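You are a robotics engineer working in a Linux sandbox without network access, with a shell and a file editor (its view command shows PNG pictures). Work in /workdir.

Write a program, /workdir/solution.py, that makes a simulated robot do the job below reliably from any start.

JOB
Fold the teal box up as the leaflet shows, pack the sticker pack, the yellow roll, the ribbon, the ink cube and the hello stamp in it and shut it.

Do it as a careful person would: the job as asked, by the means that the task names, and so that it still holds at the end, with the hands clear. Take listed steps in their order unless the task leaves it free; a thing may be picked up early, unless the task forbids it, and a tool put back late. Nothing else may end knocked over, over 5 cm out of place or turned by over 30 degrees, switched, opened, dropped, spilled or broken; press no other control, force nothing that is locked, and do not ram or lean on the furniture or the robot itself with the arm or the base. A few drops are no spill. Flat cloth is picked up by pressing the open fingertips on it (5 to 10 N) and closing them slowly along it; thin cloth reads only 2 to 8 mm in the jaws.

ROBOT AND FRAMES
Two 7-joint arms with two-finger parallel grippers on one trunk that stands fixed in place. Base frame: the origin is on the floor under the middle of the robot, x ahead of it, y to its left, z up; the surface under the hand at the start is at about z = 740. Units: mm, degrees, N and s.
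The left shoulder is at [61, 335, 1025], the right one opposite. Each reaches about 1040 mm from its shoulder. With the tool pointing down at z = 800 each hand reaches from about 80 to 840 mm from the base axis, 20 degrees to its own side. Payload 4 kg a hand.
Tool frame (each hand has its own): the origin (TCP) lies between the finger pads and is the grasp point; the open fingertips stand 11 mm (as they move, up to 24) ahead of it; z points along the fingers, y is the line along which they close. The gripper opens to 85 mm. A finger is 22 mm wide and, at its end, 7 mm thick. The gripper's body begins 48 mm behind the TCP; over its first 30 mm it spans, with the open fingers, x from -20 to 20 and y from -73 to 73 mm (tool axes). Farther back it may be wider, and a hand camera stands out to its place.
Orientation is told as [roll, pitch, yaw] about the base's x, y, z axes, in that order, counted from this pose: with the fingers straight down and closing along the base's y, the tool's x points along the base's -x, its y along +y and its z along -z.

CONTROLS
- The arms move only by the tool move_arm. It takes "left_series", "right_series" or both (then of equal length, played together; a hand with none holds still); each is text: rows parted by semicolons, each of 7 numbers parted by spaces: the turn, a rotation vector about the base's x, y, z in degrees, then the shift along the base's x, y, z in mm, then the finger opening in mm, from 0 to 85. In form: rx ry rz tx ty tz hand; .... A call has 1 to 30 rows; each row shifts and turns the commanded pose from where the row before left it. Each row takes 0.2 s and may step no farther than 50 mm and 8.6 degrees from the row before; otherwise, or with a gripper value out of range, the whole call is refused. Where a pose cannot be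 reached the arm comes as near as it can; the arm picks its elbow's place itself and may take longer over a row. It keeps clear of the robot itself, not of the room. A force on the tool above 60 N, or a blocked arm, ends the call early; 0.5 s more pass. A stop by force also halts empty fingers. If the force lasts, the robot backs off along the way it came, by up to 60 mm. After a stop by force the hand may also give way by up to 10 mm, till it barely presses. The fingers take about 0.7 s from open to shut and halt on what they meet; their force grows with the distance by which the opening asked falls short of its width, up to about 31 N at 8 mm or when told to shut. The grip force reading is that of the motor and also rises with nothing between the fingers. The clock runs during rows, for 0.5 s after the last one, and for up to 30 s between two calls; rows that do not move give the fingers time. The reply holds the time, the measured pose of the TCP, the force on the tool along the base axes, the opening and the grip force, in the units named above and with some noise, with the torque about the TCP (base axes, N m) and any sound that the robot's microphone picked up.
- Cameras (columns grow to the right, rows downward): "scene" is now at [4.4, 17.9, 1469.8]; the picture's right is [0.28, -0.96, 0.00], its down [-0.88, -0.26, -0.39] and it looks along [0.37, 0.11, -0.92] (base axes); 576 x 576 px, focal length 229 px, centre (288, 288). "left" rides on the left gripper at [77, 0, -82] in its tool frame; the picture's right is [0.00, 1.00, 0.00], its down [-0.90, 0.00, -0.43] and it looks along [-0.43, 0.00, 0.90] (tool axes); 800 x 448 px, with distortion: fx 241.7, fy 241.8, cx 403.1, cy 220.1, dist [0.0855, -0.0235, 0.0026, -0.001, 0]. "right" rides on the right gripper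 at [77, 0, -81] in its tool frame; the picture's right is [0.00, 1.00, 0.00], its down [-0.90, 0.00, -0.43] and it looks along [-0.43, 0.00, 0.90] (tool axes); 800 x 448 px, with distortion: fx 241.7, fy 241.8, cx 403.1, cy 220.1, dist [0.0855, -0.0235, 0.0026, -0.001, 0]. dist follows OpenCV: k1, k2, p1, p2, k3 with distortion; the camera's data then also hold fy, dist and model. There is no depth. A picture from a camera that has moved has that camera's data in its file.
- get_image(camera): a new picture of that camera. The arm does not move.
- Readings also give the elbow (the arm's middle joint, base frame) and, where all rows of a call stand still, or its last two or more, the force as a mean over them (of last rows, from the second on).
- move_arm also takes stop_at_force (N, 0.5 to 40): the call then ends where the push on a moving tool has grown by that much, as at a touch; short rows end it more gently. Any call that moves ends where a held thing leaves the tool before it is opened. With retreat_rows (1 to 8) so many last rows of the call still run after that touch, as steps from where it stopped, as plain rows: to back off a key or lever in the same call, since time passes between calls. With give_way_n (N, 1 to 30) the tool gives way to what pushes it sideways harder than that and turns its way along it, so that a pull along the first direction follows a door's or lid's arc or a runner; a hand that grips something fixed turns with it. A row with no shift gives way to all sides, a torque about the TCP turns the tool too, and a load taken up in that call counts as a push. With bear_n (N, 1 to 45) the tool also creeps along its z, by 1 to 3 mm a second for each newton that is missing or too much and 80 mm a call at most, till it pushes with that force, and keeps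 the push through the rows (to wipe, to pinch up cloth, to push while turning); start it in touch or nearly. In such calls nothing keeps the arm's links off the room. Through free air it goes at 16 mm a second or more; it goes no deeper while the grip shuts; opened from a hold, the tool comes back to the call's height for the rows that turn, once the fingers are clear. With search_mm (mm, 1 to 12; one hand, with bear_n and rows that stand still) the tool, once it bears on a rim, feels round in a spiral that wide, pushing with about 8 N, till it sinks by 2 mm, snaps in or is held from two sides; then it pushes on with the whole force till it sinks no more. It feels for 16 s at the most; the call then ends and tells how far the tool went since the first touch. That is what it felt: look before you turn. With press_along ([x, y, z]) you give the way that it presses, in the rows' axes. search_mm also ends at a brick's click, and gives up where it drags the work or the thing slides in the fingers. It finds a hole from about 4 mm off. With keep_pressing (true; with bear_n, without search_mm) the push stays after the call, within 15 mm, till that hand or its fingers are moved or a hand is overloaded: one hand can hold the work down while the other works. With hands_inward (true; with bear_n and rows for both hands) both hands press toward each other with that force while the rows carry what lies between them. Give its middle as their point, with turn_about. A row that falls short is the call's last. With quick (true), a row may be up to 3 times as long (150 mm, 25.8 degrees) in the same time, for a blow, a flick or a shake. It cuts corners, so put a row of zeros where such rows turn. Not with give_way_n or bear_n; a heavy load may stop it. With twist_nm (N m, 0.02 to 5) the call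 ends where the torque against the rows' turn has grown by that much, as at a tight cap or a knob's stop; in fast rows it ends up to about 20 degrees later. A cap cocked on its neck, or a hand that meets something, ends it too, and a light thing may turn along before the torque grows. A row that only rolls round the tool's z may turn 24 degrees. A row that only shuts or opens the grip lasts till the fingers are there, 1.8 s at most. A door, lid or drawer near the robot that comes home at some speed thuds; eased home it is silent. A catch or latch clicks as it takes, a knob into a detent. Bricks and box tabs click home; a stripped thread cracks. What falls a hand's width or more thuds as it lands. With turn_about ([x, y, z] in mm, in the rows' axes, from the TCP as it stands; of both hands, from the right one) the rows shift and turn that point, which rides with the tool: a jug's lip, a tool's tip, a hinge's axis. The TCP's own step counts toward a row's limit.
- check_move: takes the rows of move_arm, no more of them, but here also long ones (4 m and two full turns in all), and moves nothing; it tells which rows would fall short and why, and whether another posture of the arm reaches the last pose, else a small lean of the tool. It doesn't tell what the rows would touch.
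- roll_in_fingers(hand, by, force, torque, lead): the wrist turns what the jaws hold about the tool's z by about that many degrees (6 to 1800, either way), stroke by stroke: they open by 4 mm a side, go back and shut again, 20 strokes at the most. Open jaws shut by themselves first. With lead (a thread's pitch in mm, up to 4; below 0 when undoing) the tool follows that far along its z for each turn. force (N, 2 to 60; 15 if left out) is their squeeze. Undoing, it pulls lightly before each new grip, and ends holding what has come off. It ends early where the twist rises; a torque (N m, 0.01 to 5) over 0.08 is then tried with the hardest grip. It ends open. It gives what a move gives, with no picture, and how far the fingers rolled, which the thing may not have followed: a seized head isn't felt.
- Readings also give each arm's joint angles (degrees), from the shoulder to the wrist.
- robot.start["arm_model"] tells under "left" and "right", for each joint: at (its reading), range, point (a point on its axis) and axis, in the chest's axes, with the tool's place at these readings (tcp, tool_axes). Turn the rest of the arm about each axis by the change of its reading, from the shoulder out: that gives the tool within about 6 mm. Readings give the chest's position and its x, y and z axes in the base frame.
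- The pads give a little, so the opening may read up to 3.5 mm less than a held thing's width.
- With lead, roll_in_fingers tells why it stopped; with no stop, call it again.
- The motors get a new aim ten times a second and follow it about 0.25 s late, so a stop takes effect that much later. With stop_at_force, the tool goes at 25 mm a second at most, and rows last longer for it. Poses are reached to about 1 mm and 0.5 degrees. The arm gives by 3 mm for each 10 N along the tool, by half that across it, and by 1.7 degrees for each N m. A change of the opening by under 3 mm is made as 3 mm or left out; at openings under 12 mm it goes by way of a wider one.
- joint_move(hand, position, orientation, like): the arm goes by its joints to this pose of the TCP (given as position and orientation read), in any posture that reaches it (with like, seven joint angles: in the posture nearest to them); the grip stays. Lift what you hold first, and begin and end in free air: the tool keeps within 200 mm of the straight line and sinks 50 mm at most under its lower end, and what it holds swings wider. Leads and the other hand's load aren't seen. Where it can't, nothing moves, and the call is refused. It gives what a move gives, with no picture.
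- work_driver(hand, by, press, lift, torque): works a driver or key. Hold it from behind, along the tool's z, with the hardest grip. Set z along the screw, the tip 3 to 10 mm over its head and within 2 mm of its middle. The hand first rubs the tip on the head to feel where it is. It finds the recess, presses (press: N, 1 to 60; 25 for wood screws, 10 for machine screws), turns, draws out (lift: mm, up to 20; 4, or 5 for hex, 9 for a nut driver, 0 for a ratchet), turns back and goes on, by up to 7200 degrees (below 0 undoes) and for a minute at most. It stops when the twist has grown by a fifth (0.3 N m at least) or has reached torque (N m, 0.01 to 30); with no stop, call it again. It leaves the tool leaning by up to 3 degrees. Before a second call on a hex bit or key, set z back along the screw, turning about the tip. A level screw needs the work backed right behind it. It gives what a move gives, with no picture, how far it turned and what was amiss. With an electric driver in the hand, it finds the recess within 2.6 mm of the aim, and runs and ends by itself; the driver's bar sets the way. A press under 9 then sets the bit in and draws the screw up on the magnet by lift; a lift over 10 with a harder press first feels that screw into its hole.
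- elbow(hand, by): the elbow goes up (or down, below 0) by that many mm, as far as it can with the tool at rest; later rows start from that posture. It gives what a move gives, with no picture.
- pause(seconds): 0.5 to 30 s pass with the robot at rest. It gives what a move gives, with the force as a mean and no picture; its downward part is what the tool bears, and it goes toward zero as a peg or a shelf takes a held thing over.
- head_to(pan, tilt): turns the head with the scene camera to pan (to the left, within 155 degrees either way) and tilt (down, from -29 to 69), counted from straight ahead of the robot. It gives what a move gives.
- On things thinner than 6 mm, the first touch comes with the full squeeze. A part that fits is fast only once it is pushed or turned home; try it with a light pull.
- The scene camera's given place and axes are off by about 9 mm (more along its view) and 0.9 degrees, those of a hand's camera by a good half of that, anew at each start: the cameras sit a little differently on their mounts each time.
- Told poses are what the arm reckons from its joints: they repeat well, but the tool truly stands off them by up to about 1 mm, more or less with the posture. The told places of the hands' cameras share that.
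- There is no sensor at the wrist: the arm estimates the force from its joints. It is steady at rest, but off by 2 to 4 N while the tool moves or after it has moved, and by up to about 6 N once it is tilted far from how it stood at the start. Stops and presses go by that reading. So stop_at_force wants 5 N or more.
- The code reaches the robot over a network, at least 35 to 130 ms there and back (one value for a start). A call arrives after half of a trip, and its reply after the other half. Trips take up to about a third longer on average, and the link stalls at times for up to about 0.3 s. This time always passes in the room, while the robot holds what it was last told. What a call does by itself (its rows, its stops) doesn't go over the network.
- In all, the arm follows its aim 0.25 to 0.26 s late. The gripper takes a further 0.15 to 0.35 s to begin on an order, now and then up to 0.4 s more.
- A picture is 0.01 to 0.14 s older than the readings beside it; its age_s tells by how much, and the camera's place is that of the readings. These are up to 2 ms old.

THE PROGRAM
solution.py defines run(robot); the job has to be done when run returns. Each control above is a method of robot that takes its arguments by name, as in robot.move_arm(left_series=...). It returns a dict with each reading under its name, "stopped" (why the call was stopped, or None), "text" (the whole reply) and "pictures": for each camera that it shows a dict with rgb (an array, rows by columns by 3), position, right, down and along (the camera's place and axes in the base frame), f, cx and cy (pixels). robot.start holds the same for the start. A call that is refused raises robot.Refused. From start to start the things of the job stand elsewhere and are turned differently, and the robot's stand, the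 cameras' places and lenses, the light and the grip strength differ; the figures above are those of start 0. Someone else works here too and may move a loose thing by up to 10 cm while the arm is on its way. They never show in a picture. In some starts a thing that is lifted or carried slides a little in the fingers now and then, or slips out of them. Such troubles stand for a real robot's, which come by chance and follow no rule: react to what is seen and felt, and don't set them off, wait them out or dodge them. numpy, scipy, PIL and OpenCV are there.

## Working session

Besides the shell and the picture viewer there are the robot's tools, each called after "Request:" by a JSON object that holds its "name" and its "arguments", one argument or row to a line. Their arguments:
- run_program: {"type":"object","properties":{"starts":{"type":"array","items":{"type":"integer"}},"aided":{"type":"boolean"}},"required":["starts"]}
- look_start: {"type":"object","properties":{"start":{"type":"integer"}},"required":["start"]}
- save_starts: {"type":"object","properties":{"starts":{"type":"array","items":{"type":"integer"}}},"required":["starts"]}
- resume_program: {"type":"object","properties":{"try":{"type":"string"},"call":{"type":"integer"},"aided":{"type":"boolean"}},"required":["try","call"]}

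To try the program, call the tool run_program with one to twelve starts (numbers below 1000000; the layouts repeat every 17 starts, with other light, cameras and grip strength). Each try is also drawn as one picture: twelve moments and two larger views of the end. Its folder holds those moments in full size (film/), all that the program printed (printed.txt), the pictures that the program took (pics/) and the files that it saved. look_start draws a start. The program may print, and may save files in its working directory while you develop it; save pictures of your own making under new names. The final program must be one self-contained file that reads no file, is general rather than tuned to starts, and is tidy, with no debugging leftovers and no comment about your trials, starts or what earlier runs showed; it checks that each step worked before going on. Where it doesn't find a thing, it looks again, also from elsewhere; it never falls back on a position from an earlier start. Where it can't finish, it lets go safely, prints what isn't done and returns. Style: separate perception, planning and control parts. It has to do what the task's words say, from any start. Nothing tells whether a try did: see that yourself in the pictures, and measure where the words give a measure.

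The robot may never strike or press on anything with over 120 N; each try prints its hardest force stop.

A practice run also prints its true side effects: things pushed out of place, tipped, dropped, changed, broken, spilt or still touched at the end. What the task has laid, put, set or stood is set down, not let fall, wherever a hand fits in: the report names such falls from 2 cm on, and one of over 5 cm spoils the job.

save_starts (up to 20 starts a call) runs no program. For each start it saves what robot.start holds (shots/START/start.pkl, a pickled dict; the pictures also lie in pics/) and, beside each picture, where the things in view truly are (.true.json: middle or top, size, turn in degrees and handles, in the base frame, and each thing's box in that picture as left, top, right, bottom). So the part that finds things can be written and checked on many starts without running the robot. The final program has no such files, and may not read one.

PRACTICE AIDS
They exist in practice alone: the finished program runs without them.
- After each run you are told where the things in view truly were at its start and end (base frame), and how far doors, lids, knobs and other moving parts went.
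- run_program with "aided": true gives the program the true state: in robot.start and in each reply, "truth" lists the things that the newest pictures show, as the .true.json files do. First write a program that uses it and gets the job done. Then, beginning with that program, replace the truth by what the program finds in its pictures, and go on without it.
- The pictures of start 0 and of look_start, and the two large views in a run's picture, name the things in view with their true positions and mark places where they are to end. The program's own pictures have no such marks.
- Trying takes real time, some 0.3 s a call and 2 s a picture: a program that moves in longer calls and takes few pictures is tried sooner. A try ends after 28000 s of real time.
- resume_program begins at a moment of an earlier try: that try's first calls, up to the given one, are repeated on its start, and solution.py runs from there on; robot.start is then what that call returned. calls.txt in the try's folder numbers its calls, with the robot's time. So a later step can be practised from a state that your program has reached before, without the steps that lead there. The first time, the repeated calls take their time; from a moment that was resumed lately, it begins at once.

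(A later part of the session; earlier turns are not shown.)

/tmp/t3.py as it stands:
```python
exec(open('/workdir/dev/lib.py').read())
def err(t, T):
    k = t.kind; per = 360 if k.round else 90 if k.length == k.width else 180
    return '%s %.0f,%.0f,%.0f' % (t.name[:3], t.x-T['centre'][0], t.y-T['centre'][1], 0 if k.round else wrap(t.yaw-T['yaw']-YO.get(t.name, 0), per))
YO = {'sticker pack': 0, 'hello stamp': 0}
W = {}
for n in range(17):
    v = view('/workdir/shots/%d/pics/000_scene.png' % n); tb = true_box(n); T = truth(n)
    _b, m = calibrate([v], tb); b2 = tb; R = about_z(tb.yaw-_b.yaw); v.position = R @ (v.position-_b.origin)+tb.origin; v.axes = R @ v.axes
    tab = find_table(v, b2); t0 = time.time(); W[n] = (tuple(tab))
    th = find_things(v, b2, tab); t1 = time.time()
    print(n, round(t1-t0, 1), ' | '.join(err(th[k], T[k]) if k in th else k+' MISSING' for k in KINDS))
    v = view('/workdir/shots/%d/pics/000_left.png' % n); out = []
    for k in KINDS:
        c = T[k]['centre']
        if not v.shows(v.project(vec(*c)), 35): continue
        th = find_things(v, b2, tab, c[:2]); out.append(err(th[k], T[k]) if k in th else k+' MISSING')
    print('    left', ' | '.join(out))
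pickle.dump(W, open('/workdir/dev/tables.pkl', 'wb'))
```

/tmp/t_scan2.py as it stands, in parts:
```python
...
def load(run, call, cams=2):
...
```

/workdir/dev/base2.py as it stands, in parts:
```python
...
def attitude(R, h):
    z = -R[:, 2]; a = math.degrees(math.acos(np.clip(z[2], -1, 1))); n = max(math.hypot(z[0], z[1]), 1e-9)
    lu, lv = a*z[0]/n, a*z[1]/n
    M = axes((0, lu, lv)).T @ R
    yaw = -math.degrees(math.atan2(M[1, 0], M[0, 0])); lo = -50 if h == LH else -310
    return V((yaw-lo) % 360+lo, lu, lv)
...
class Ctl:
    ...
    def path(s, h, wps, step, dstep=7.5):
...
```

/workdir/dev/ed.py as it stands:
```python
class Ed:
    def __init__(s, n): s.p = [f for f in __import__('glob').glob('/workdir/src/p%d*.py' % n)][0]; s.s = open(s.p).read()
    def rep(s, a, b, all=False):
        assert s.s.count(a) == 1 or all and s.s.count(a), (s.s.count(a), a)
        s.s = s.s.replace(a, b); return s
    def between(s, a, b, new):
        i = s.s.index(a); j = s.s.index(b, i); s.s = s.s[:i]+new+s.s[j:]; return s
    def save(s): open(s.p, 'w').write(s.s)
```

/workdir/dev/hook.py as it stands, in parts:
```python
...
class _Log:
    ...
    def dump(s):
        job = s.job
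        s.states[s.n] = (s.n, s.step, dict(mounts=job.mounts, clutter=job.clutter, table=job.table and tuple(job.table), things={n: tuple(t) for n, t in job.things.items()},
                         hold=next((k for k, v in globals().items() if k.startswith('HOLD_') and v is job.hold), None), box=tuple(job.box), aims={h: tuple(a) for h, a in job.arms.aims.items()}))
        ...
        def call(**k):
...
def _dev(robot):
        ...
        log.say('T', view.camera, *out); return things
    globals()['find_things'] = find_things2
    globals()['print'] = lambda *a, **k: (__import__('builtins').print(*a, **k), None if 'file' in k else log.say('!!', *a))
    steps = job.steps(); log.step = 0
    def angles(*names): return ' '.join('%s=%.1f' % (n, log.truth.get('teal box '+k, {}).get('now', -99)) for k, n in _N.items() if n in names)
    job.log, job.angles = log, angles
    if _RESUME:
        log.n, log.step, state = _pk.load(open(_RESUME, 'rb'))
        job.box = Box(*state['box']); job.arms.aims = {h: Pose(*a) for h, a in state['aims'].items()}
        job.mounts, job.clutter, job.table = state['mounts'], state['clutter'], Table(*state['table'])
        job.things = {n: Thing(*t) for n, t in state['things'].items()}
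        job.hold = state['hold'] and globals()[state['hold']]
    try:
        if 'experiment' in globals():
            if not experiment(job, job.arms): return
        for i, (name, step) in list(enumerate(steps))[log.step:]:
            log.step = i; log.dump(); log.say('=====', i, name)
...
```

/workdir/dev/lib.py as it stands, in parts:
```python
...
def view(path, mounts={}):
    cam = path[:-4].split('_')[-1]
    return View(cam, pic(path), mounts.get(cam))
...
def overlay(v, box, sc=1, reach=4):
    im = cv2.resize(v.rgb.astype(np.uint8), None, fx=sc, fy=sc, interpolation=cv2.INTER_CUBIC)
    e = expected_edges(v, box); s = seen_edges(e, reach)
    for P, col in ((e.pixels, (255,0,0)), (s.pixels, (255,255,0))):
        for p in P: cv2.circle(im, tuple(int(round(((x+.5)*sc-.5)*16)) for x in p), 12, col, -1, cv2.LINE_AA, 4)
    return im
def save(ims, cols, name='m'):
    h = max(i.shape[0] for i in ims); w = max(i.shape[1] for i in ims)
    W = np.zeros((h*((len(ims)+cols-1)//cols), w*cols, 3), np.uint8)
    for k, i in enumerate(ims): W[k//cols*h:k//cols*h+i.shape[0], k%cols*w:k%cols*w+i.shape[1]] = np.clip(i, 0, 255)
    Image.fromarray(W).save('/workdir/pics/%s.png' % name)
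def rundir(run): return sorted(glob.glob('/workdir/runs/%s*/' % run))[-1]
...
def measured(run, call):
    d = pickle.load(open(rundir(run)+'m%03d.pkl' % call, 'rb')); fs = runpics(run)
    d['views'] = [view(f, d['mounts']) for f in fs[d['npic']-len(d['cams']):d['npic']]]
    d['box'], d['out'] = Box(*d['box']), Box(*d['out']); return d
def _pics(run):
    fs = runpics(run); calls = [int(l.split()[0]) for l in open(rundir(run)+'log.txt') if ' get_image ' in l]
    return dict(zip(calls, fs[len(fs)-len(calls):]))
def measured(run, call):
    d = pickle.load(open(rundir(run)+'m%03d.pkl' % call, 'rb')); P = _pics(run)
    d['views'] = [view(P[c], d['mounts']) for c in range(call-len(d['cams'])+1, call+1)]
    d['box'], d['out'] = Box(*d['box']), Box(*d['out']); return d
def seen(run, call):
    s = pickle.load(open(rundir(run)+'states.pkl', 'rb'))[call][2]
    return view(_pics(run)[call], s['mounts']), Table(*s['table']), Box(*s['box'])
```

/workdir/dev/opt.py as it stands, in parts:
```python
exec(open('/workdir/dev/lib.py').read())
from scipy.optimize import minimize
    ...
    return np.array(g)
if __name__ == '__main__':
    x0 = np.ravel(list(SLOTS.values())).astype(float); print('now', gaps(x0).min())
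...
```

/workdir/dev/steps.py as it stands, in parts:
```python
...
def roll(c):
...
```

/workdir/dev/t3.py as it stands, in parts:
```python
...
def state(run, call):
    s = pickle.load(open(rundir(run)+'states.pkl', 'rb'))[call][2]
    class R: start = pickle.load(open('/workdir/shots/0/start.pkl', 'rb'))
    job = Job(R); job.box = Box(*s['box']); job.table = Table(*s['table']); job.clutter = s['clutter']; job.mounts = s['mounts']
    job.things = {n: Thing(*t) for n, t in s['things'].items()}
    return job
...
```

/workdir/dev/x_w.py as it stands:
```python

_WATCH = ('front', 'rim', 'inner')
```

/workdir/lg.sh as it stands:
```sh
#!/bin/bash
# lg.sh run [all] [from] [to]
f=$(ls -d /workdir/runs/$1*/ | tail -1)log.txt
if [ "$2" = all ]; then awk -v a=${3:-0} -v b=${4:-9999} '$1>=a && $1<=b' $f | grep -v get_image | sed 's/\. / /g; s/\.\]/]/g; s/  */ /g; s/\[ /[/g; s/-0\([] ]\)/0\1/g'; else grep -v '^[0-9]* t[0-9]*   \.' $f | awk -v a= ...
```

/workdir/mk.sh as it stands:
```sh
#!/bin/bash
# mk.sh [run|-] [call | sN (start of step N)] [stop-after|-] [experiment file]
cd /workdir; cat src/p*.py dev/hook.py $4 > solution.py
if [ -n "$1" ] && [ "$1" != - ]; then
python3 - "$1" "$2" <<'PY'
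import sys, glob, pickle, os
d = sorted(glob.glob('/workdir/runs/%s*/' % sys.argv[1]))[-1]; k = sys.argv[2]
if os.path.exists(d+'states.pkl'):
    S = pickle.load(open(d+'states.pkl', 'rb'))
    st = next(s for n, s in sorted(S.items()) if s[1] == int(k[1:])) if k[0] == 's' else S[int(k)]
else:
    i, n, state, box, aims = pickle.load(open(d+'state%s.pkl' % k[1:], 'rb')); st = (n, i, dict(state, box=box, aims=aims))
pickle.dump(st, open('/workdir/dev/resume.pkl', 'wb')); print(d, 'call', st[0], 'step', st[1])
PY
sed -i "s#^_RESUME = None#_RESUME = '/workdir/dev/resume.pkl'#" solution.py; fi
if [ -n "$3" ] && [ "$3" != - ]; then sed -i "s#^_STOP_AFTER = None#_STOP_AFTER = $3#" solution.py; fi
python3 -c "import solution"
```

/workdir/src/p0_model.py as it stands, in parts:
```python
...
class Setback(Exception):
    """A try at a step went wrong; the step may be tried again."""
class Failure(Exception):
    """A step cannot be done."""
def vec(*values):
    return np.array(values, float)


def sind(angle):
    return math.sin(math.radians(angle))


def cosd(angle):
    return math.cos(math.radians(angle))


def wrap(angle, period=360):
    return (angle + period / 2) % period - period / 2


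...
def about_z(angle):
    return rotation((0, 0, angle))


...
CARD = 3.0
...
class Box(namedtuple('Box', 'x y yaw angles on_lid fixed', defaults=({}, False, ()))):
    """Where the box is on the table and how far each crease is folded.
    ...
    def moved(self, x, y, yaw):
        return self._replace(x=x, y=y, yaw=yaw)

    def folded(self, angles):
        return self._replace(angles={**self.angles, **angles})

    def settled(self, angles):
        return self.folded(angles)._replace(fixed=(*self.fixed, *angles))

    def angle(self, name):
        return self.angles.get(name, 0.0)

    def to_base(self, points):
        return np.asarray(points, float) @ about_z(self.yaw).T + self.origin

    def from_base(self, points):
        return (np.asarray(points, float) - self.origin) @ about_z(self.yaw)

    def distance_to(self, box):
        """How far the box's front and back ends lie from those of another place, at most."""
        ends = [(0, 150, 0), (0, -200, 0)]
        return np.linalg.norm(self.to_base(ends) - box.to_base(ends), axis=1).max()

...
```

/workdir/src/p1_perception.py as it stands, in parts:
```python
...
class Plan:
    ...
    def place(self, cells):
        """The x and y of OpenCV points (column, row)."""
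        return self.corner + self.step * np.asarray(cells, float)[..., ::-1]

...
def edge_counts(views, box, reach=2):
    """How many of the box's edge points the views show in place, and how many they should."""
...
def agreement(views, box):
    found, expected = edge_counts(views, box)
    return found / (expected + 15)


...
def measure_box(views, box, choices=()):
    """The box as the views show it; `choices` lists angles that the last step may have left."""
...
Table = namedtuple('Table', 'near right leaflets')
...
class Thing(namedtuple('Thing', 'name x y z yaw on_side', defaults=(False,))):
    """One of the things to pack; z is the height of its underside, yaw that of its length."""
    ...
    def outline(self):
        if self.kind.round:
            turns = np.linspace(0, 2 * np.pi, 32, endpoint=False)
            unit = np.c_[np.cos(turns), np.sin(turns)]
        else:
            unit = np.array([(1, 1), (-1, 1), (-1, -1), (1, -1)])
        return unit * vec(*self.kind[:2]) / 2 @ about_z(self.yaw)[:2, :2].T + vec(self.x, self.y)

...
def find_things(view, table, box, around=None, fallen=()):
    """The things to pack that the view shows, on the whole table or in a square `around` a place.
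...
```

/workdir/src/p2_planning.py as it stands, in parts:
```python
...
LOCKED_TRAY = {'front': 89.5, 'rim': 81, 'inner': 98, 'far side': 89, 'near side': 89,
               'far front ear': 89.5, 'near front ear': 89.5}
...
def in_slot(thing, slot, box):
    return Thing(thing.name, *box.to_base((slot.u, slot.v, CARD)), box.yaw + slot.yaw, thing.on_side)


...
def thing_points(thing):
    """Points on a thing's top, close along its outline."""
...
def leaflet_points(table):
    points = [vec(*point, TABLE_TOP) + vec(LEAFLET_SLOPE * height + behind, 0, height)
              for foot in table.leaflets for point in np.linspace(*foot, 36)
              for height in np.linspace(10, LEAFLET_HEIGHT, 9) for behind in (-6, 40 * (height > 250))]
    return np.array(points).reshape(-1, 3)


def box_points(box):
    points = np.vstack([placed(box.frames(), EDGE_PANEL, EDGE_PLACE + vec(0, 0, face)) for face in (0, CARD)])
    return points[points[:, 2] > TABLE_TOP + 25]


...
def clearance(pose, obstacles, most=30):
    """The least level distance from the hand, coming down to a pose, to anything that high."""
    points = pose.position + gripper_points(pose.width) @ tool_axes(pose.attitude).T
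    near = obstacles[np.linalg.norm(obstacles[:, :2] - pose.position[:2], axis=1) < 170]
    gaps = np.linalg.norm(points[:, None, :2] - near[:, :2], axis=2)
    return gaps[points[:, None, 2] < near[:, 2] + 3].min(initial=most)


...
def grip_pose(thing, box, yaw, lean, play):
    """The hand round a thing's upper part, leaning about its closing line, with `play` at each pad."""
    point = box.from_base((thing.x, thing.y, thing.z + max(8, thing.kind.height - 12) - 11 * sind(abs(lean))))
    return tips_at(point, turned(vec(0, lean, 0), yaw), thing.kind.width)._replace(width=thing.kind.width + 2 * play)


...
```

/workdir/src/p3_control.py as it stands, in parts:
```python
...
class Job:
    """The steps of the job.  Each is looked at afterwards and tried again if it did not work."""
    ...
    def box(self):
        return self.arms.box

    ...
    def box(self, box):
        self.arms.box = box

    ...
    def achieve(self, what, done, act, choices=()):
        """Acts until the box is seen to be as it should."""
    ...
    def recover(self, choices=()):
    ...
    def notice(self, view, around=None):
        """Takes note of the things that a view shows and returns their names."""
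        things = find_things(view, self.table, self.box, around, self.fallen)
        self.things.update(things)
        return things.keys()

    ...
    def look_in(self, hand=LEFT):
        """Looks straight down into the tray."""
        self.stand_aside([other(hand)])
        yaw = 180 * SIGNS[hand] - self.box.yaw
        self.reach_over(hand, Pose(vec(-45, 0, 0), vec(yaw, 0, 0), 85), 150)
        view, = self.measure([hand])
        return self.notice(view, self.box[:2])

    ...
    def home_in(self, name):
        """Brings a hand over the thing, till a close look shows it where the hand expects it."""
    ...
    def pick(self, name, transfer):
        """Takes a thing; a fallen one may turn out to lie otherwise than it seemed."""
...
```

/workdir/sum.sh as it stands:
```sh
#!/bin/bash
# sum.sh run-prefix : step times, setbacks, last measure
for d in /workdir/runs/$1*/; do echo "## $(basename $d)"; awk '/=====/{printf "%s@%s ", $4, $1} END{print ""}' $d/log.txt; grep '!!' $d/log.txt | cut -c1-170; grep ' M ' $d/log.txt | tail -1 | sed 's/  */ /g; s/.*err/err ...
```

```bash
cd /workdir; cat > /tmp/v.py <<'EOF'
exec(open('/workdir/dev/lib.py').read())
d = measured('064_start17', 294); v = d['views'][0]
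print(edge_counts([v], d['out']))
d2 = measured('064_start30', 296)
save([overlay(v, d['out']), overlay(d2['views'][0], d2['out'])], 1)
EOF
python3 /tmp/v.py; cat runs/064*/log.txt runs/057*/log.txt | grep ' M ' | awk '{for(i=1;i<=NF;i++) if($i=="all") print $(i+1), $1}' | sort -n | head -30 | tr '\n' ';'; ./lg.sh 064_start27 all 259 272 | cut -c1-200
```

```text
(47, 143)
0.30 294;0.36 130;0.38 287;0.41 192;0.42 149;0.42 181;0.43 176;0.46 121;0.47 267;0.48 156;0.48 187;0.49 272;0.49 284;0.50 259;0.51 267;0.52 157;0.52 279;0.53 128;0.54 120;0.54 206;0.54 252;0.55 194;0.55 200;0.55 323;0.56 124;0.56 218;0.57 22;0.57 231;0.57 318;0.57 73;259 t604 M 0.80 0.82 all 0.84 [444.5 -232.7 3.7] err [-0.5 -0.7 0.7] fs 89/89 ns 89/89 ffe 90/90 fbe 87/86 nfe 90/90 nbe 88/86 front 90/89 rim 81/80 inner 98/99 back 39/37 flap 52/53 fw 97/98 nw 93/92
259 t604 ===== 7 packing the sticker pack
260 t607 fly 1318 l [-1 81 130] F[0 2 1] w0.0 r [-85 -323 259] F[-1 -1 1] w0.0 front=89.4 rim=80.1 inner=98.9 
261 t613 fly 1318 l [-49 332 106] F[0 1 3] w72.0 r [-85 -323 259] F[-1 -1 1] w0.0 front=89.4 rim=80.1 inner=98.9 
262 t613 T left pack [-49.9 332.5 75.8] e[-0.7 -1.1 -0.5] stamp [25.1 495.4 -77.2] e[-1.4 -1.7 2.5]
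263 t615 fly 1318 l [-50 332 106] F[-1 2 3] w72.5 r [-85 -323 259] F[-1 -1 1] w0.0 front=89.4 rim=80.1 inner=98.9 
264 t616 pick 1789 l [-51 331 57] F[0 3 2] w72.5 r [-85 -323 259] F[-1 -1 1] w0.0 front=89.4 rim=80.1 inner=98.9 
265 t618 pick 1790 l [-50 333 30] F[-2 1 4] w72.0 r [-85 -323 259] F[-1 -1 1] w0.0 front=89.4 rim=80.1 inner=98.9 
266 t620 pick 1792 l [-50 333 30] F[-2 1 3] w41.2 r [-85 -323 259] F[-1 -1 1] w0.0 front=89.4 rim=80.1 inner=98.9 
266 t620 !! packing the sticker pack: it is not between the fingers
267 t623 release 1508 l [-48 333 150] F[0 0 1] w41.2 r [-85 -323 259] F[0 -1 1] w0.0 front=89.4 rim=80.1 inner=98.9 
268 t627 fly 1318 l [1 150 200] F[-2 2 2] w0.0 r [1 -170 199] F[0 -1 1] w0.0 front=89.4 rim=80.1 inner=98.9 
270 t627 M 0.82 0.84 all 0.86 [445.6 -232.2 3.7] err [0.6 -0.2 0.7] fs 89/89 ns 89/89 ffe 90/90 fbe 87/86 nfe 90/90 nbe 88/86 front 90/89 rim 81/80 inner 98/99 back 39/39 flap 52/53 fw 97/98 nw 91/92
271 t630 fly 1318 l [-1 149 200] F[-2 2 2] w0.0 r [-87 -324 259] F[0 -1 1] w0.0 front=89.4 rim=80.1 inner=98.9 
272 t633 fly 1318 l [-44 0 151] F[-2 3 2] w85.1 r [-86 -323 259] F[0 0 1] w0.0 front=89.4 rim=80.1 inner=98.9 
```

View /workdir/pics/m.png

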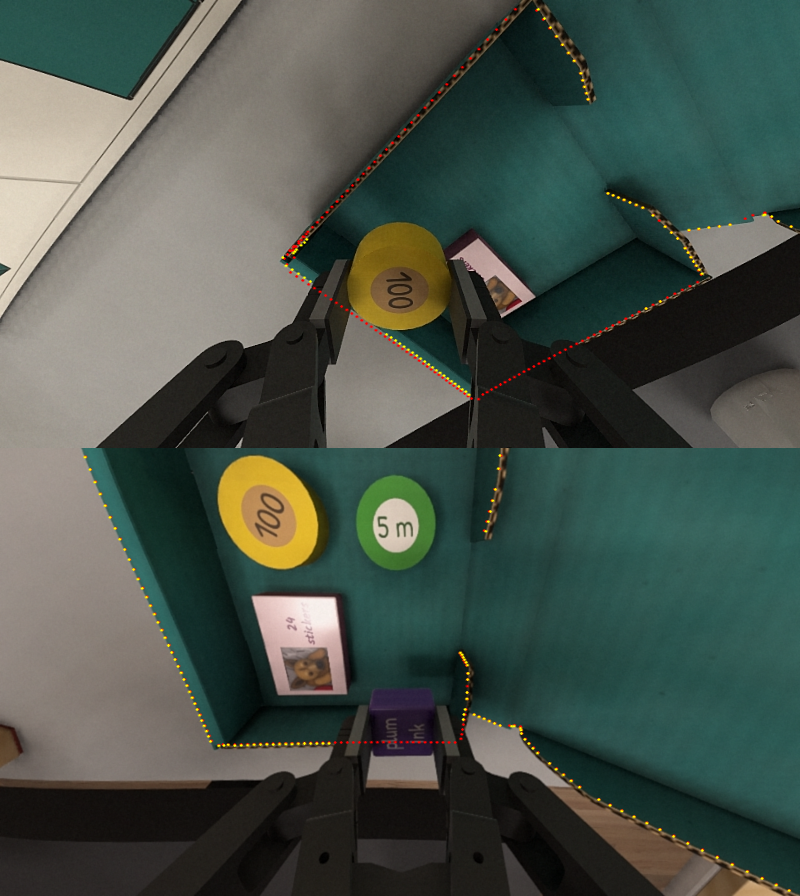

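```bash
cd /workdir; cat > /tmp/e2.py <<'EOF'
import sys; sys.path.insert(0, '/workdir/dev')
from ed import Ed
e = Ed(0)
e.rep("'x y yaw angles on_lid fixed', defaults=({}, False, ()))", "'x y yaw angles on_lid', defaults=({}, False))")
e.rep("    The creases named in `fixed` are done with and are not measured any more.\n", "")
e.between("    def settled(", "    def angle(", "")
e.save()
e = Ed(1)
e.rep("name not in (*unsure, *box.fixed)]", "name not in unsure]")
e.save()
e = Ed(3)
e.rep("self.mounts, self.things, self.fallen = {}, {}, set()", "self.mounts, self.settled, self.things, self.fallen = {}, {}, {}, set()")
e.rep('''            raise Setback('the box is not where it was')
        self.box = box
''', '''            raise Setback('the box is not where it was')
        self.box = box.folded(self.settled)
''')
e.rep("self.box = self.box.settled({ear.name: min(self.box.angle(ear.name), 90)})", "self.settled[ear.name] = min(self.box.angle(ear.name), 88)")
e.rep("self.box = self.box.settled(LOCKED_TRAY)", "self.settled.update(LOCKED_TRAY)")
e.save()
EOF
python3 /tmp/e2.py; python3 - <<'EOF'
s = open('/workdir/dev/hook.py').read()
s = s.replace("dict(mounts=job.mounts, clutter", "dict(settled=dict(job.settled), fallen=set(job.fallen), mounts=job.mounts, clutter")
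s = s.replace("job.box = Box(*state['box']);", "job.box = Box(*state['box'][:5]); job.settled = state.get('settled') or {n: state['box'][3][n] for n in (state['box'][5:] or [()])[0]}; job.fallen = state.get('fallen', set());")
open('/workdir/dev/hook.py', 'w').write(s)
s = open('/workdir/dev/lib.py').read()
s = s.replace("Box(*d['box']), Box(*d['out'])", "Box(*d['box'][:5]), Box(*d['out'][:5])").replace("Box(*s['box'])", "Box(*s['box'][:5])")
open('/workdir/dev/lib.py', 'w').write(s)
EOF
sed -i "s/Box(\*s\['box'\])/Box(*s['box'][:5])/; s/\['out'\])/['out'][:5])/" dev/t3.py dev/reg.py
cat > /tmp/a.py <<'EOF'
exec(open('/workdir/dev/lib.py').read())
rng = np.random.default_rng(0)
def ag(views, box, r): f, e = edge_counts(views, box, r); return f/(e+15)
good, bad = [], []
for run in sys.argv[1:]:
    for f in sorted(glob.glob(rundir(run)+'m*.pkl')):
        c = int(f[-7:-4])
        if c < 230: continue
        d = measured(run, c)
        if d['choices']: continue
        b = measure_box(d['views'], d['box'])
        good.append([ag(d['views'], b, r) for r in (2, 3, 4)]+[c, b.distance_to(d['out'])])
        a = rng.uniform(0, 360); s = rng.uniform(12, 60)
        w = measure_box(d['views'], d['box'].moved(b.x+s*cosd(a), b.y+s*sind(a), b.yaw+rng.normal(0, 4)))
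        if w.distance_to(b) > 6: bad.append([ag(d['views'], w, r) for r in (2, 3, 4)]+[c, w.distance_to(b)])
print(np.array(sorted(good)[:6])); print(len(bad)); print(np.array(sorted(bad)[-12:]))
EOF
OMP_NUM_THREADS=1 python3 /tmp/a.py 064_start17 064_start30 > /tmp/o1 & OMP_NUM_THREADS=1 python3 /tmp/a.py 064_start27 064_start32; wait; cat /tmp/o1
```

```text
[[  0.69   0.72   0.74 314.     2.42]
 [  0.7    0.7    0.7  299.     1.74]
 [  0.7    0.7    0.71 233.     0.98]
 [  0.73   0.75   0.75 279.     1.64]
 [  0.75   0.76   0.76 264.     2.51]
 [  0.75   0.76   0.77 329.     2.11]]
29
[[  0.08   0.09   0.09 290.    54.85]
 [  0.1    0.15   0.19 270.    36.05]
 [  0.15   0.19   0.22 293.    70.21]
 [  0.16   0.18   0.2  353.    30.21]
 [  0.17   0.21   0.25 310.    33.65]
 [  0.18   0.23   0.29 284.    21.28]
 [  0.19   0.19   0.19 255.    15.96]
 [  0.2    0.28   0.32 253.    26.48]
 [  0.23   0.23   0.23 320.    44.22]
 [  0.24   0.25   0.25 259.    53.42]
 [  0.28   0.29   0.32 264.    22.41]
 [  0.31   0.33   0.33 304.    35.72]]
[[  0.5    0.51   0.51 294.     0.44]
 [  0.59   0.59   0.59 318.     0.49]
 [  0.69   0.69   0.69 279.     1.77]
 [  0.69   0.69   0.69 364.     2.  ]
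 [  0.72   0.72   0.72 281.     1.05]
 [  0.74   0.74   0.74 266.     1.47]]
32
[[  0.09   0.13   0.15 327.    31.28]
 [  0.13   0.19   0.24 257.    34.79]
 [  0.14   0.17   0.19 294.    23.57]
 [  0.17   0.18   0.18 305.    30.83]
 [  0.18   0.2    0.24 263.    21.54]
 [  0.2    0.2    0.2  340.    36.5 ]
 [  0.21   0.21   0.21 269.    53.24]
 [  0.22   0.23   0.24 324.    44.84]
 [  0.22   0.23   0.24 334.    26.91]
 [  0.22   0.22   0.22 321.    53.4 ]
 [  0.25   0.25   0.25 302.    35.84]
 [  0.28   0.33   0.37 305.    28.81]]
```

```bash
cd /workdir; cat > /tmp/e3.py <<'EOF'
import sys; sys.path.insert(0, '/workdir/dev')
from ed import Ed
e = Ed(0)
e.rep("from scipy.spatial.transform import Rotation\n", "from scipy.optimize import minimize\nfrom scipy.spatial.transform import Rotation\nfrom scipy.special import logsumexp\n")
e.save()
e = Ed(2)
e.between("Slot = namedtuple(", "def thing_points", '''# A slot is a thing as it is to lie in the box frame; the fingers close across its yaw.

SLOTS = {
    'sticker pack': (32, 25, 0),
    'yellow roll': (-44, -4, 138),
    'ribbon': (-11, -43, 108),
    'ink cube': (-44, 43, 90),
    'hello stamp': (42, -40, 0),
}
BEARINGS = np.array([(cosd(angle), sind(angle)) for angle in range(0, 360, 3)])
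FLOOR = vec(73, 66, 73, 70)        # toward +u, +v, -u and -v: clear of where the wings and the flap go
WALLS = vec(84.5, 72, 84.5, 77.5)
PLAY = 3.5
FINGER = np.array([(-11, 0), (11, 0), (11, 7), (8, 13.5), (-8, 13.5), (-11, 7)])
Transfer = namedtuple('Transfer', 'hand grasp place')


def in_box_frame(thing, box):
    u, v, z = box.from_base(thing[1:4])
    return thing._replace(x=u, y=v, z=z, yaw=thing.yaw - box.yaw)


def extent(outline):
    """How far an outline reaches toward each of the bearings."""
    return (outline @ BEARINGS.T).max(0)


def lane_between(first, second):
    """The width of the widest straight lane between two extents."""
    return -(first + np.roll(second, len(BEARINGS) // 2)).min()


def room_within(bounds, reach):
    return bounds - reach[::len(BEARINGS) // 4]


def is_packed(thing, box):
    return room_within(FLOOR, extent(in_box_frame(thing, box).outline())).min() >= 0


def packing_gaps(slots, taken):
    """The gaps that things and fingers keep when the slots are filled one after another."""
    taken, gaps = list(taken), []
    for slot in slots:
        body, finger = extent(slot.outline()), FINGER + vec(0, slot.kind.width / 2 + PLAY)
        fingers = [extent(s * finger @ about_z(slot.yaw)[:2, :2].T + vec(slot.x, slot.y)) for s in (1, -1)]
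        gaps += [*room_within(FLOOR + 1.5, body), *room_within(WALLS + 1.5, np.maximum(*fingers))]
        gaps += [lane_between(part, neighbour) for part in (body, *fingers) for neighbour in taken]
        taken.append(body)
    return np.array(gaps)


def spread_out(slots, taken):
    """The least gap and the slots, shifted till they leave as much room as they can."""
    def shifted(shifts):
        return [slot._replace(x=slot.x + du, y=slot.y + dv, yaw=wrap(slot.yaw + 2 * turn * slot.kind.round, 180))
                for slot, (du, dv, turn) in zip(slots, shifts.reshape(-1, 3))]

    def crowding(shifts):
        return logsumexp(-packing_gaps(shifted(shifts), taken)) + 1e-4 * shifts @ shifts

    best = shifted(minimize(crowding, np.zeros(3 * len(slots)), method='SLSQP', options={'maxiter': 25, 'eps': 1e-3}).x)
    return packing_gaps(best, taken).min(), best


def free_slots(queue, packed):
    """Slots for the first thing of the queue, those first that leave the rest of it most room."""
    taken, chance = [extent(thing.outline()) for thing in packed], np.random.default_rng(0)

    def laid(places):
        return spread_out([thing._replace(x=u, y=v, z=CARD, yaw=yaw) for thing, (u, v, yaw) in zip(queue, places)], taken)

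    usual = laid(SLOTS[thing.name] for thing in queue)
    if usual[0] > 4.5:
        yield usual[1][0]
    layouts = [usual] + [laid((*chance.uniform(-50, 50, 2), chance.choice((0, 90))) for _ in queue) for _ in range(40)]
    yield from (slots[0] for gap, slots in sorted(layouts, reverse=True)[:8] if gap > 2)
    if len(queue) > 1:
        yield from free_slots(queue[:1], packed)


''')
e.rep('''def grip_pose(thing, box, yaw, lean, play):
    """The hand round a thing's upper part, leaning about its closing line, with `play` at each pad."""
    point = box.from_base((thing.x, thing.y, thing.z + max(8, thing.kind.height - 12) - 11 * sind(abs(lean))))
''', '''def grip_pose(thing, yaw, lean, play):
    """The hand round a thing's upper part, leaning about its closing line, with `play` at each pad."""
    point = thing.x, thing.y, thing.z + max(8, thing.kind.height - 12) - 11 * sind(abs(lean))
''')
e.rep('''    obstacles = box.from_base(obstacles)
    target, kind = in_slot(thing, slot, box), thing.kind
''', '''    obstacles, thing, kind = box.from_base(obstacles), in_box_frame(thing, box), thing.kind
''')
e.rep("grip_pose(target, box, end, lean, 3.5)", "grip_pose(slot, end, lean, PLAY)")
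e.rep("wrap(thing.yaw - box.yaw, period)", "wrap(thing.yaw, period)")
e.rep("grip_pose(thing, box, yaw, lean, play), place", "grip_pose(thing, yaw, lean, play), place")
e.save()
e = Ed(3)
e.rep("agreement(views, box) < 0.3:", "agreement(views, box) < 0.33:")
e.between("    def notice(", "    def look_in(", '''    def notice(self, view, around=None):
        """Takes note of the things that a view shows and returns their names.

        The head sees less sharply than the hands, so it only tells where a thing has moved.
        """
        things = find_things(view, self.table, self.box, around, self.fallen)
        for name, thing in things.items():
            if view.camera != 'scene' or name not in self.things or math.dist(thing[1:3], self.things[name][1:3]) > 12:
                self.things[name] = thing
        return things.keys()

    def plan(self, name):
        thing = self.things[name]
        others = [known for known in self.things.values() if known is not thing]
        obstacles = np.vstack([leaflet_points(self.table), box_points(self.box), self.clutter,
                               *map(thing_points, others)])
        packed = {known.name: in_box_frame(known, self.box) for known in others if in_tray(known[1:4], self.box)}
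        queue = [thing] + [Thing(later, 0, 0, 0, 0) for later in SLOTS if later not in (name, *packed)]
        for slot in free_slots(queue, packed.values()):
            transfer = plan_transfer(thing, slot, self.box, obstacles)
            if transfer:
                return transfer
        return None

''')
e.save()
e = Ed(1)
e.rep('''            in_tray = np.abs(box.from_base(middle)).max() < 85
            guess = Thing(name, *middle + vec(0, 0, CARD * in_tray), 0)''', '''            inside = in_tray(middle, box)
            guess = Thing(name, *middle + vec(0, 0, CARD * inside), 0)''')
e.rep("1.2 * in_tray:", "1.2 * inside:")
e.rep('''def colour_masks(ratio):''', '''def in_tray(point, box):
    return np.abs(box.from_base(point)).max() < 85


def colour_masks(ratio):''')
e.save()
EOF
python3 /tmp/e3.py; cat > dev/t3.py <<'EOF'
exec(open('/workdir/dev/lib.py').read())
def state(run, call):
    S = pickle.load(open(rundir(run)+'states.pkl', 'rb'))
    s = S[call][2] if type(call) is int else next(s for n, s in sorted(S.items()) if s[1] == int(call[1:]))[2]
    class R: start = pickle.load(open('/workdir/shots/0/start.pkl', 'rb'))
    job = Job(R); job.box = Box(*s['box'][:5]); job.table = Table(*s['table']); job.clutter = s['clutter']; job.mounts = s['mounts']
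    job.things = {n: Thing(*t) for n, t in s['things'].items()}
    return job
if __name__ == '__main__':
    rng = np.random.default_rng(1); pt = plan_transfer
    for run in sys.argv[1:]:
        job = state(run, 's7'); out = []
        for name in SLOTS:
            tried = []
            def plan_transfer(thing, slot, box, obstacles): tried.append(slot); return pt(thing, slot, box, obstacles)
            t = time.time(); tr = job.plan(name); s = tried[-1]
            obstacles = job.box.from_base(np.vstack([box_points(job.box), *[thing_points(x) for x in job.things.values() if x.name != name]]))
            out.append('%s %d %s %s c%.1f %.1fs' % (tr.hand[0], len(tried), np.round([s.x, s.y]), np.round([tr.grasp.attitude[0], tr.place.attitude[0], np.hypot(*tr.place.attitude[1:])]), clearance(tr.place, obstacles), time.time()-t))
            job.things[name] = Thing(name, *job.box.to_base(vec(s.x, s.y, 3)+vec(*rng.normal(0, 1.6, 2), 0)), s.yaw+job.box.yaw)
        print(run[4:], re.sub(r' +', ' ', ' | '.join(out).replace('. ', ' ').replace('.]', ']').replace('[ ', '[')))
EOF
export OMP_NUM_THREADS=1; python3 dev/t3.py $(cd runs; ls -d 064* 057_start2[1368]) > /tmp/o1 & python3 dev/t3.py $(cd runs; ls -d 055_start{18,54,73,92,110}); wait; cat /tmp/o1
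```

```text
start21 l 1 [32 24] [150 180 0] c5.4 2.0s | l 1 [-44 -3] [149 143 0] c10.1 1.4s | l 3 [-44 43] [89 90 0] c2.6 23.0s | l 3 [49 -30] [57 90 10] c3.1 9.3s | l 1 [ 1 -42] [-4 0 10] c10.4 2.8s
start23 l 1 [32 24] [113 180 0] c7.3 1.5s | l 1 [-44 -3] [146 143 0] c9.6 2.0s | l 1 [-12 -43] [101 107 10] c13.3 1.7s | l 1 [-45 44] [7 90 10] c6.6 1.0s | r 1 [41 -39] [-206 -180 0] c4.2 0.5s
start26 l 1 [32 24] [6 0 0] c7.7 1.9s | l 1 [-44 -3] [150 143 0] c9.7 2.0s | l 1 [-12 -43] [105 107 0] c13.7 1.8s | l 1 [-45 45] [141 90 0] c7.4 0.8s | l 1 [40 -40] [80 0 10] c3.4 0.5s
start28 l 1 [32 24] [158 180 0] c5.1 1.5s | l 1 [-44 -3] [145 141 0] c9.4 1.4s | l 1 [-13 -42] [85 107 0] c15.2 1.2s | l 1 [-43 45] [107 90 0] c8.4 0.6s | l 1 [42 -41] [185 180 10] c4.9 0.6s
start17 l 1 [32 24] [120 180 0] c6.7 1.6s | l 1 [-44 -3] [148 153 0] c12.8 2.0s | l 1 [-10 -44] [103 107 10] c12.7 1.5s | l 1 [-46 43] [79 90 0] c6.2 0.7s | l 1 [42 -40] [190 0 10] c6.6 0.5s
start27 l 1 [32 24] [77 0 0] c6.7 1.3s | l 1 [-44 -3] [146 143 0] c10.1 1.5s | l 1 [-10 -44] [101 107 10] c13.2 1.5s | l 1 [-44 43] [47 90 0] c7.4 0.6s | l 1 [43 -40] [97 180 20] c6.6 0.4s
start29 l 1 [32 24] [145 180 0] c6.7 1.8s | l 1 [-44 -3] [148 143 0] c9.7 1.6s | l 1 [-11 -43] [103 107 10] c12.2 1.2s | l 1 [-45 43] [103 90 0] c7.2 0.6s | l 1 [42 -40] [235 180 10] c5.9 0.5s
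start30 l 1 [32 24] [58 0 0] c6.7 1.5s | l 1 [-44 -3] [133 141 0] c9.8 1.7s | l 1 [-13 -43] [103 107 10] c14.3 1.2s | l 1 [-44 44] [67 90 0] c8.2 0.6s | l 1 [42 -40] [73 0 20] c5.4 0.3s
start32 r 1 [32 24] [-18 -180 0] c6.7 1.3s | l 1 [-44 -3] [148 142 0] c10.5 1.7s | l 1 [-11 -43] [103 107 10] c12.1 1.2s | l 1 [-44 43] [51 90 0] c7.8 0.7s | l 1 [43 -40] [114 180 20] c5.8 0.5s
start33 l 1 [32 24] [75 0 0] c6.7 1.6s | l 1 [-44 -3] [178 141 0] c10.0 1.8s | l 1 [-11 -44] [103 107 10] c13.4 1.3s | l 1 [-44 44] [127 90 0] c7.9 0.6s | l 1 [43 -40] [12 0 10] c7.4 0.4sTraceback (most recent call last):
  File "/workdir/dev/t3.py", line 18, in <module>
    out.append('%s %d %s %s c%.1f %.1fs' % (tr.hand[0], len(tried), np.round([s.x, s.y]), np.round([tr.grasp.attitude[0], tr.place.attitude[0], np.hypot(*tr.place.attitude[1:])]), clearance(tr.place, obstacles), time.time()-t))
                                            ^^^^^^^
AttributeError: 'NoneType' object has no attribute 'hand'
```

```bash
cd /workdir; sed -i "s/job.box = Box(\*s\['box'\]\[:5\]);/job.box = Box(*s['box'][:5]).folded({**LOCKED_TRAY, 'far back ear': 88, 'near back ear': 88});/" dev/t3.py; python3 - <<'EOF'
import sys; sys.path.insert(0, '/workdir/dev')
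from ed import Ed
e = Ed(2)
e.rep("(-44, -4, 138)", "(-16, -41, 60)").rep("(-11, -43, 108)", "(-46, 0, 153)").rep("(-44, 43, 90)", "(-44, 44, 90)").rep("(42, -40, 0)", "(47, -32, 90)").save()
EOF
export OMP_NUM_THREADS=1; python3 dev/t3.py $(cd runs; ls -d 064* 057_start2[13]) > /tmp/o1 & python3 dev/t3.py $(cd runs; ls -d 055_start{18,54,73,92,110} 057_start2[68]); wait; cat /tmp/o1
```

```text
start21 l 1 [32 22] [150 180 0] c8.7 1.5s | l 1 [-16 -41] [59 62 0] c21.5 2.1s | l 1 [-46 -1] [149 152 0] c12.2 1.8s | l 1 [-44 44] [57 90 0] c7.4 0.7s | l 1 [47 -36] [176 90 10] c6.2 0.7s
start23 l 1 [32 22] [113 180 0] c8.7 1.7s | l 1 [-16 -41] [56 62 10] c22.6 2.2s | l 1 [-46 0] [146 152 0] c11.2 1.7s | l 1 [-45 45] [7 90 10] c7.2 1.1s | l 1 [46 -37] [154 90 10] c7.1 0.8s
start17 l 1 [32 22] [120 180 0] c8.7 1.5s | l 1 [-16 -41] [58 62 0] c19.7 1.2s | l 1 [-47 -0] [163 152 0] c13.4 1.2s | l 1 [-45 42] [79 90 0] c7.1 0.5s | r 1 [48 -37] [-170 -90 10] c5.5 0.4s
start27 l 1 [32 22] [77 0 0] c8.7 1.1s | l 1 [-16 -41] [56 62 10] c22.6 1.0s | l 1 [-47 2] [146 152 0] c11.8 0.9s | l 1 [-43 46] [47 90 0] c8.8 0.5s | l 1 [46 -38] [97 90 10] c6.8 0.4s
start29 l 1 [32 22] [145 180 0] c8.7 1.0s | l 1 [-16 -41] [58 62 0] c17.1 1.5s | l 1 [-46 -1] [148 152 0] c11.8 1.3s | l 1 [-46 44] [103 90 0] c6.2 0.6s | l 1 [47 -38] [55 90 10] c6.6 0.6s
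start30 l 1 [32 22] [58 0 0] c8.7 1.4s | l 1 [-16 -41] [58 62 10] c22.6 1.6s | l 1 [-46 -1] [148 152 0] c12.7 1.4s | l 1 [-44 43] [67 90 0] c7.4 0.5s | l 1 [47 -38] [73 90 10] c5.9 0.5s
start32 l 1 [32 22] [162 180 10] c3.3 1.0s | l 1 [-16 -41] [73 62 10] c22.6 1.2s | l 1 [-46 -1] [148 152 0] c10.9 0.9s | l 1 [-45 44] [51 90 0] c7.2 0.4s | l 1 [46 -37] [114 90 10] c7.3 0.5s
start33 l 1 [32 22] [75 0 0] c8.7 1.1s | l 1 [-16 -41] [58 62 0] c21.0 1.5s | l 1 [-47 1] [148 152 0] c11.2 1.2s | l 1 [-44 45] [127 90 0] c8.1 0.5s | l 1 [46 -37] [12 90 10] c7.1 0.5sTraceback (most recent call last):
  File "/workdir/dev/t3.py", line 18, in <module>
    out.append('%s %d %s %s c%.1f %.1fs' % (tr.hand[0], len(tried), np.round([s.x, s.y]), np.round([tr.grasp.attitude[0], tr.place.attitude[0], np.hypot(*tr.place.attitude[1:])]), clearance(tr.place, obstacles), time.time()-t))
                                            ^^^^^^^
AttributeError: 'NoneType' object has no attribute 'hand'
```

```bash
cd /workdir; export OMP_NUM_THREADS=1; for r in 055_start{18,54,73} ; do python3 dev/t3.py $r 2>&1 | tail -1; done > /tmp/o1 & for r in 055_start{92,110} 057_start2{6,8}; do python3 dev/t3.py $r 2>&1 | tail -1; done; wait; cat /tmp/o1; ./sum.sh 055_start110 | cut -c1-200
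```

```text
start92 l 1 [32 22] [71 0 0] c8.7 1.5s | l 1 [-16 -41] [59 62 10] c22.6 1.4s | l 1 [-46 -1] [149 152 0] c12.2 1.1s | l 1 [-44 44] [134 90 0] c7.4 0.5s | l 1 [47 -36] [97 90 10] c6.2 0.4s
AttributeError: 'NoneType' object has no attribute 'hand'
start26 l 1 [32 22] [6 0 0] c8.7 1.3s | l 1 [-16 -41] [60 62 0] c16.6 1.9s | l 1 [-46 -1] [150 152 0] c12.2 1.6s | l 1 [-44 44] [141 90 0] c7.4 0.8s | l 1 [47 -36] [80 90 10] c6.2 0.7s
start28 l 1 [32 22] [158 180 0] c8.7 1.5s | l 1 [-16 -41] [55 62 0] c22.2 1.9s | l 1 [-46 -1] [25 -28 0] c12.2 1.6s | l 1 [-44 44] [107 90 0] c7.4 0.7s | l 1 [47 -36] [5 90 10] c6.2 0.6s
start18 l 1 [32 22] [96 180 0] c8.7 1.5s | l 1 [-16 -41] [59 62 10] c22.6 1.3s | l 1 [-46 -1] [149 152 0] c12.2 1.1s | l 1 [-44 44] [269 90 0] c7.4 0.7s | l 1 [47 -36] [174 90 10] c6.2 0.4s
start54 l 1 [32 22] [11 0 0] c8.7 1.7s | l 1 [-16 -41] [58 62 10] c22.6 2.0s | l 1 [-46 -1] [148 152 0] c12.2 1.8s | l 1 [-44 44] [85 90 0] c7.4 0.8s | l 1 [47 -36] [25 90 10] c6.2 0.6s
start73 l 1 [32 22] [75 0 0] c8.7 1.4s | l 1 [-16 -41] [59 62 0] c22.5 1.4s | l 1 [-46 -1] [149 152 0] c12.2 1.2s | l 1 [-44 44] [68 90 0] c7.4 0.7s | l 1 [47 -36] [80 90 10] c6.2 0.6s
## 055_start110
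0@0 1@11 2@63 3@109 4@143 5@160 6@218 7@229 8@245 9@261 10@276 11@291 12@306 
327 t729 !! done t=729
err [-1. -2.7 0.2] fs 90/89 ns 92/89 ffe 81/90 fbe 87/89 nfe 83/90 nbe 88/89 front 88/89 rim 78/80 inner 97/99 back 87/88 lid 90/92 flap 86/88 fw 94/92 nw 102/99
```

```bash
cd /workdir; cat > /tmp/b.py <<'EOF'
__name__ = 'x'
exec(open('/workdir/dev/t3.py').read())
job = state('055_start110', 's7'); print(job.box[:3], {n: np.round(t[1:5]) for n, t in job.things.items()}, job.table)
for name in SLOTS:
    t = time.time(); tr = job.plan(name); print(name, tr and tr.hand, time.time()-t)
    if not tr: break
    s = SLOTS[name]; job.things[name] = Thing(name, *job.box.to_base(vec(s[0], s[1], 3)), s[2]+job.box.yaw)
EOF
python3 /tmp/b.py; ./lg.sh 055_start110 "" 229 310 | grep ' T ' | cut -c1-220
```

```text
(np.float64(424.2559771914272), np.float64(-232.15619245072193), np.float64(1.6729823585302201)) {'ribbon': array([530., 425., 740.,   0.]), 'ink cube': array([299.,  13., 740.,   9.]), 'yellow roll': array([637.,  67., 740.,   0.]), 'sticker pack': array([342., 147., 740., -16.]), 'hello stamp': array([401.,  57., 740., -46.])} Table(near=np.float64(251.25), right=np.float64(-701.25), leaflets=[[array([ 627.51, -420.  ]), array([638.72,   5.  ])], [array([634.05, 187.5 ]), array([633.26, 612.5 ])], [array([ 957.19, -632.5 ]), array([ 955.18, -450.  ])]])
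sticker pack left 1.0825679302215576
yellow roll left 1.761817216873169
ribbon None 54.777114152908325
232 t535 T left cube [-119.9 249.5 -82.7] e[-0.9 -0.3 0. ] pack [-73.6 379.5 -18.2] e[0.6 0.1 -0.5] stamp [-18.2 290.8 -45.2] e[-0.4 -0. 0.5]
245 t556 T left pack [-32.9 24.1 -0.3] e[-1.4 0.3 0.5]
247 t562 T left ribbon [121. 319.7 -1.8] e[-0. 0.5 0. ] roll [225. 290.8 -1.8] e[-0.1 1. 0. ]
261 t594 T left roll [41. 35. -1.8] e[-1.6 -0.3 0. ] pack [-33.2 24. -0.3] e[-1.5 0.3 0.5]
263 t600 T left ribbon [119.9 318.6 -1.8] e[-0.8 -0.3 0. ] stamp [-17.8 288.2 -45.3] e[-0.4 0.9 0.5]
276 t624 T left ribbon [46.9 -33.8 -1.8] e[-1.4 0.3 0. ] roll [40.9 34.9 -1.8] e[-1.5 -0.2 0. ] pack [-33.4 23.8 -0.3] e[-1.4 0.3 0.5]
278 t631 T left cube [-118. 246.2 7.2] e[0.9 -0. 0. ] stamp [-15.9 287.3 -46.8] e[1.7 0.2 -1. ]
291 t656 T left ribbon [46.6 -33.8 -1.8] e[-1.5 0.2 0. ] cube [-53.1 -40.2 -3.3] e[-1.9 -1.4 -3.5] roll [40.6 34.9 -1.8] e[-1.6 -0.3 0. ] pack [-33.4 23.8 -0.3] e[-1.3 0.2 0.5]
293 t661 T left stamp [-17.9 287. -46.8] e[-0.1 -0.2 -1. ]
306 t683 T left ribbon [46.6 -33.9 -1.8] e[-1.5 -0.1 0. ] cube [-53.1 -40.4 -3.3] e[-1.9 -0.8 -3.5] roll [40.8 34.9 -1.8] e[-1.4 -0.6 0. ] pack [-33.4 23.7 -0.3] e[-1.2 -0.1 0.5] stamp [-4.8 -40.1 -1.8] e[-0.7 0.1 -2. ]
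```

```bash
cd /workdir; ./lg.sh 055_start110 "" 0 12 | cut -c1-400; cat > /tmp/b.py <<'EOF'
exec(open('/workdir/dev/lib.py').read())
S = pickle.load(open(rundir('055_start110')+'states.pkl', 'rb')); s = S[20][2]
v = view(_pics('055_start110')[1], s['mounts']); table = Table(*s['table']); box = Box(*S[11][2]['box'][:3])
fs = fit_silhouette
def fit_silhouette(plan, guess, mask):
    r = fs(plan, guess, mask)
    if guess.name == 'ribbon': print(r)
    return r
print(find_things(v, table, box)['ribbon'])
save([cv2.resize(v.rgb[130:330, 100:400], None, fx=3, fy=3, interpolation=cv2.INTER_CUBIC)], 1)
EOF
python3 /tmp/b.py
```

```text
0 t0 ===== 0 finding the blank
11 t17 T scene ribbon [-149.7 603.5 26.5] e[-4.7 331. 0. ] cube [-172.8 131.6 35.5] e[1.3 -1. 0. ] roll [105.7 331.2 26.5] e[-2.6 -0.6 0. ] pack [-194. 270.4 10. ] e[3.1 1.6 -0.5] stamp [-101.8 216.6 -20. ] e[2.7 -0.6 -2.5]
11 t17 ===== 1 the sides
(np.float64(1.817054775111309), Thing(name='ribbon', x=np.float64(524.4635717817482), y=np.float64(91.35485527964819), z=np.float64(740.0), yaw=0, on_side=False))
(np.float64(0.9452144584458757), Thing(name='ribbon', x=np.float64(530.3207620619042), y=np.float64(424.9993526865306), z=np.float64(740.0), yaw=0, on_side=False))
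Thing(name='ribbon', x=np.float64(524.4635717817482), y=np.float64(91.35485527964819), z=np.float64(740.0), yaw=0, on_side=False)
```

View /workdir/pics/m.png

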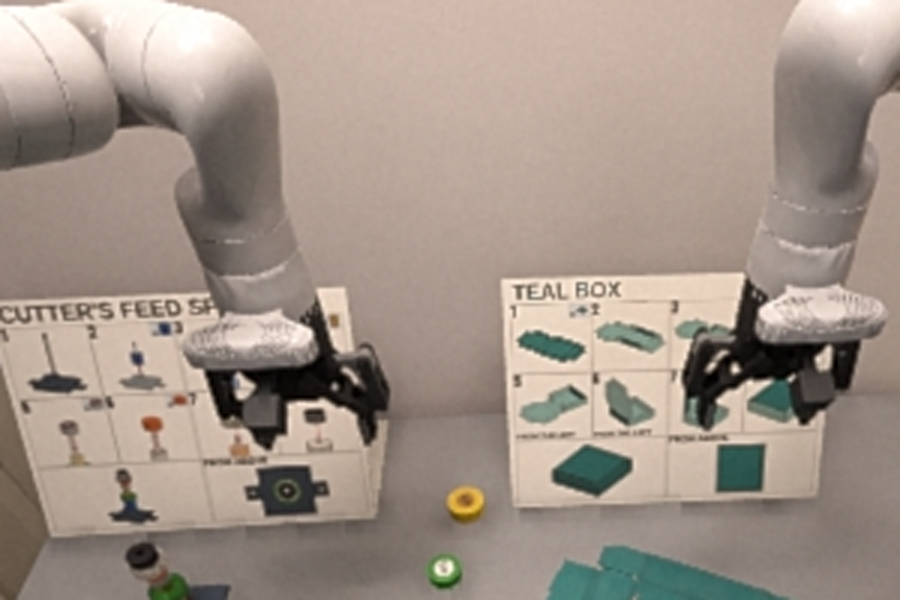

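```bash
cd /workdir; python3 - <<'EOF'
import sys; sys.path.insert(0, '/workdir/dev')
from ed import Ed
e = Ed(3)
e.between("    def pack(self, name):", "    # ---- shutting", '''    def is_packed(self, name):
        return name in self.things and is_packed(self.things[name], self.box)

    def pack(self, name):
        for _ in range(2 * self.TRIES):
            if self.is_packed(name):
                return
            try:
                transfer = self.home_in(name)
                if not self.is_packed(name):
                    self.pick(name, transfer)
                    del self.things[name]
                    self.place()
                self.look_in(transfer.hand)
            except Setback as setback:
                print(f'packing the {name}: {setback}')
                if self.load:
                    self.fallen.add(name)
                self.recover()
                self.look_in()
        if not self.is_packed(name):
            raise Failure(f'the {name} could not be packed')

''')
e.rep('''        self.achieve('shutting the lid', ''', '''        for name in SLOTS:
            self.pack(name)
        self.achieve('shutting the lid', ''')
e.save()
EOF
./mk.sh - - - dev/x_w.py
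```

```text
(no output)
```

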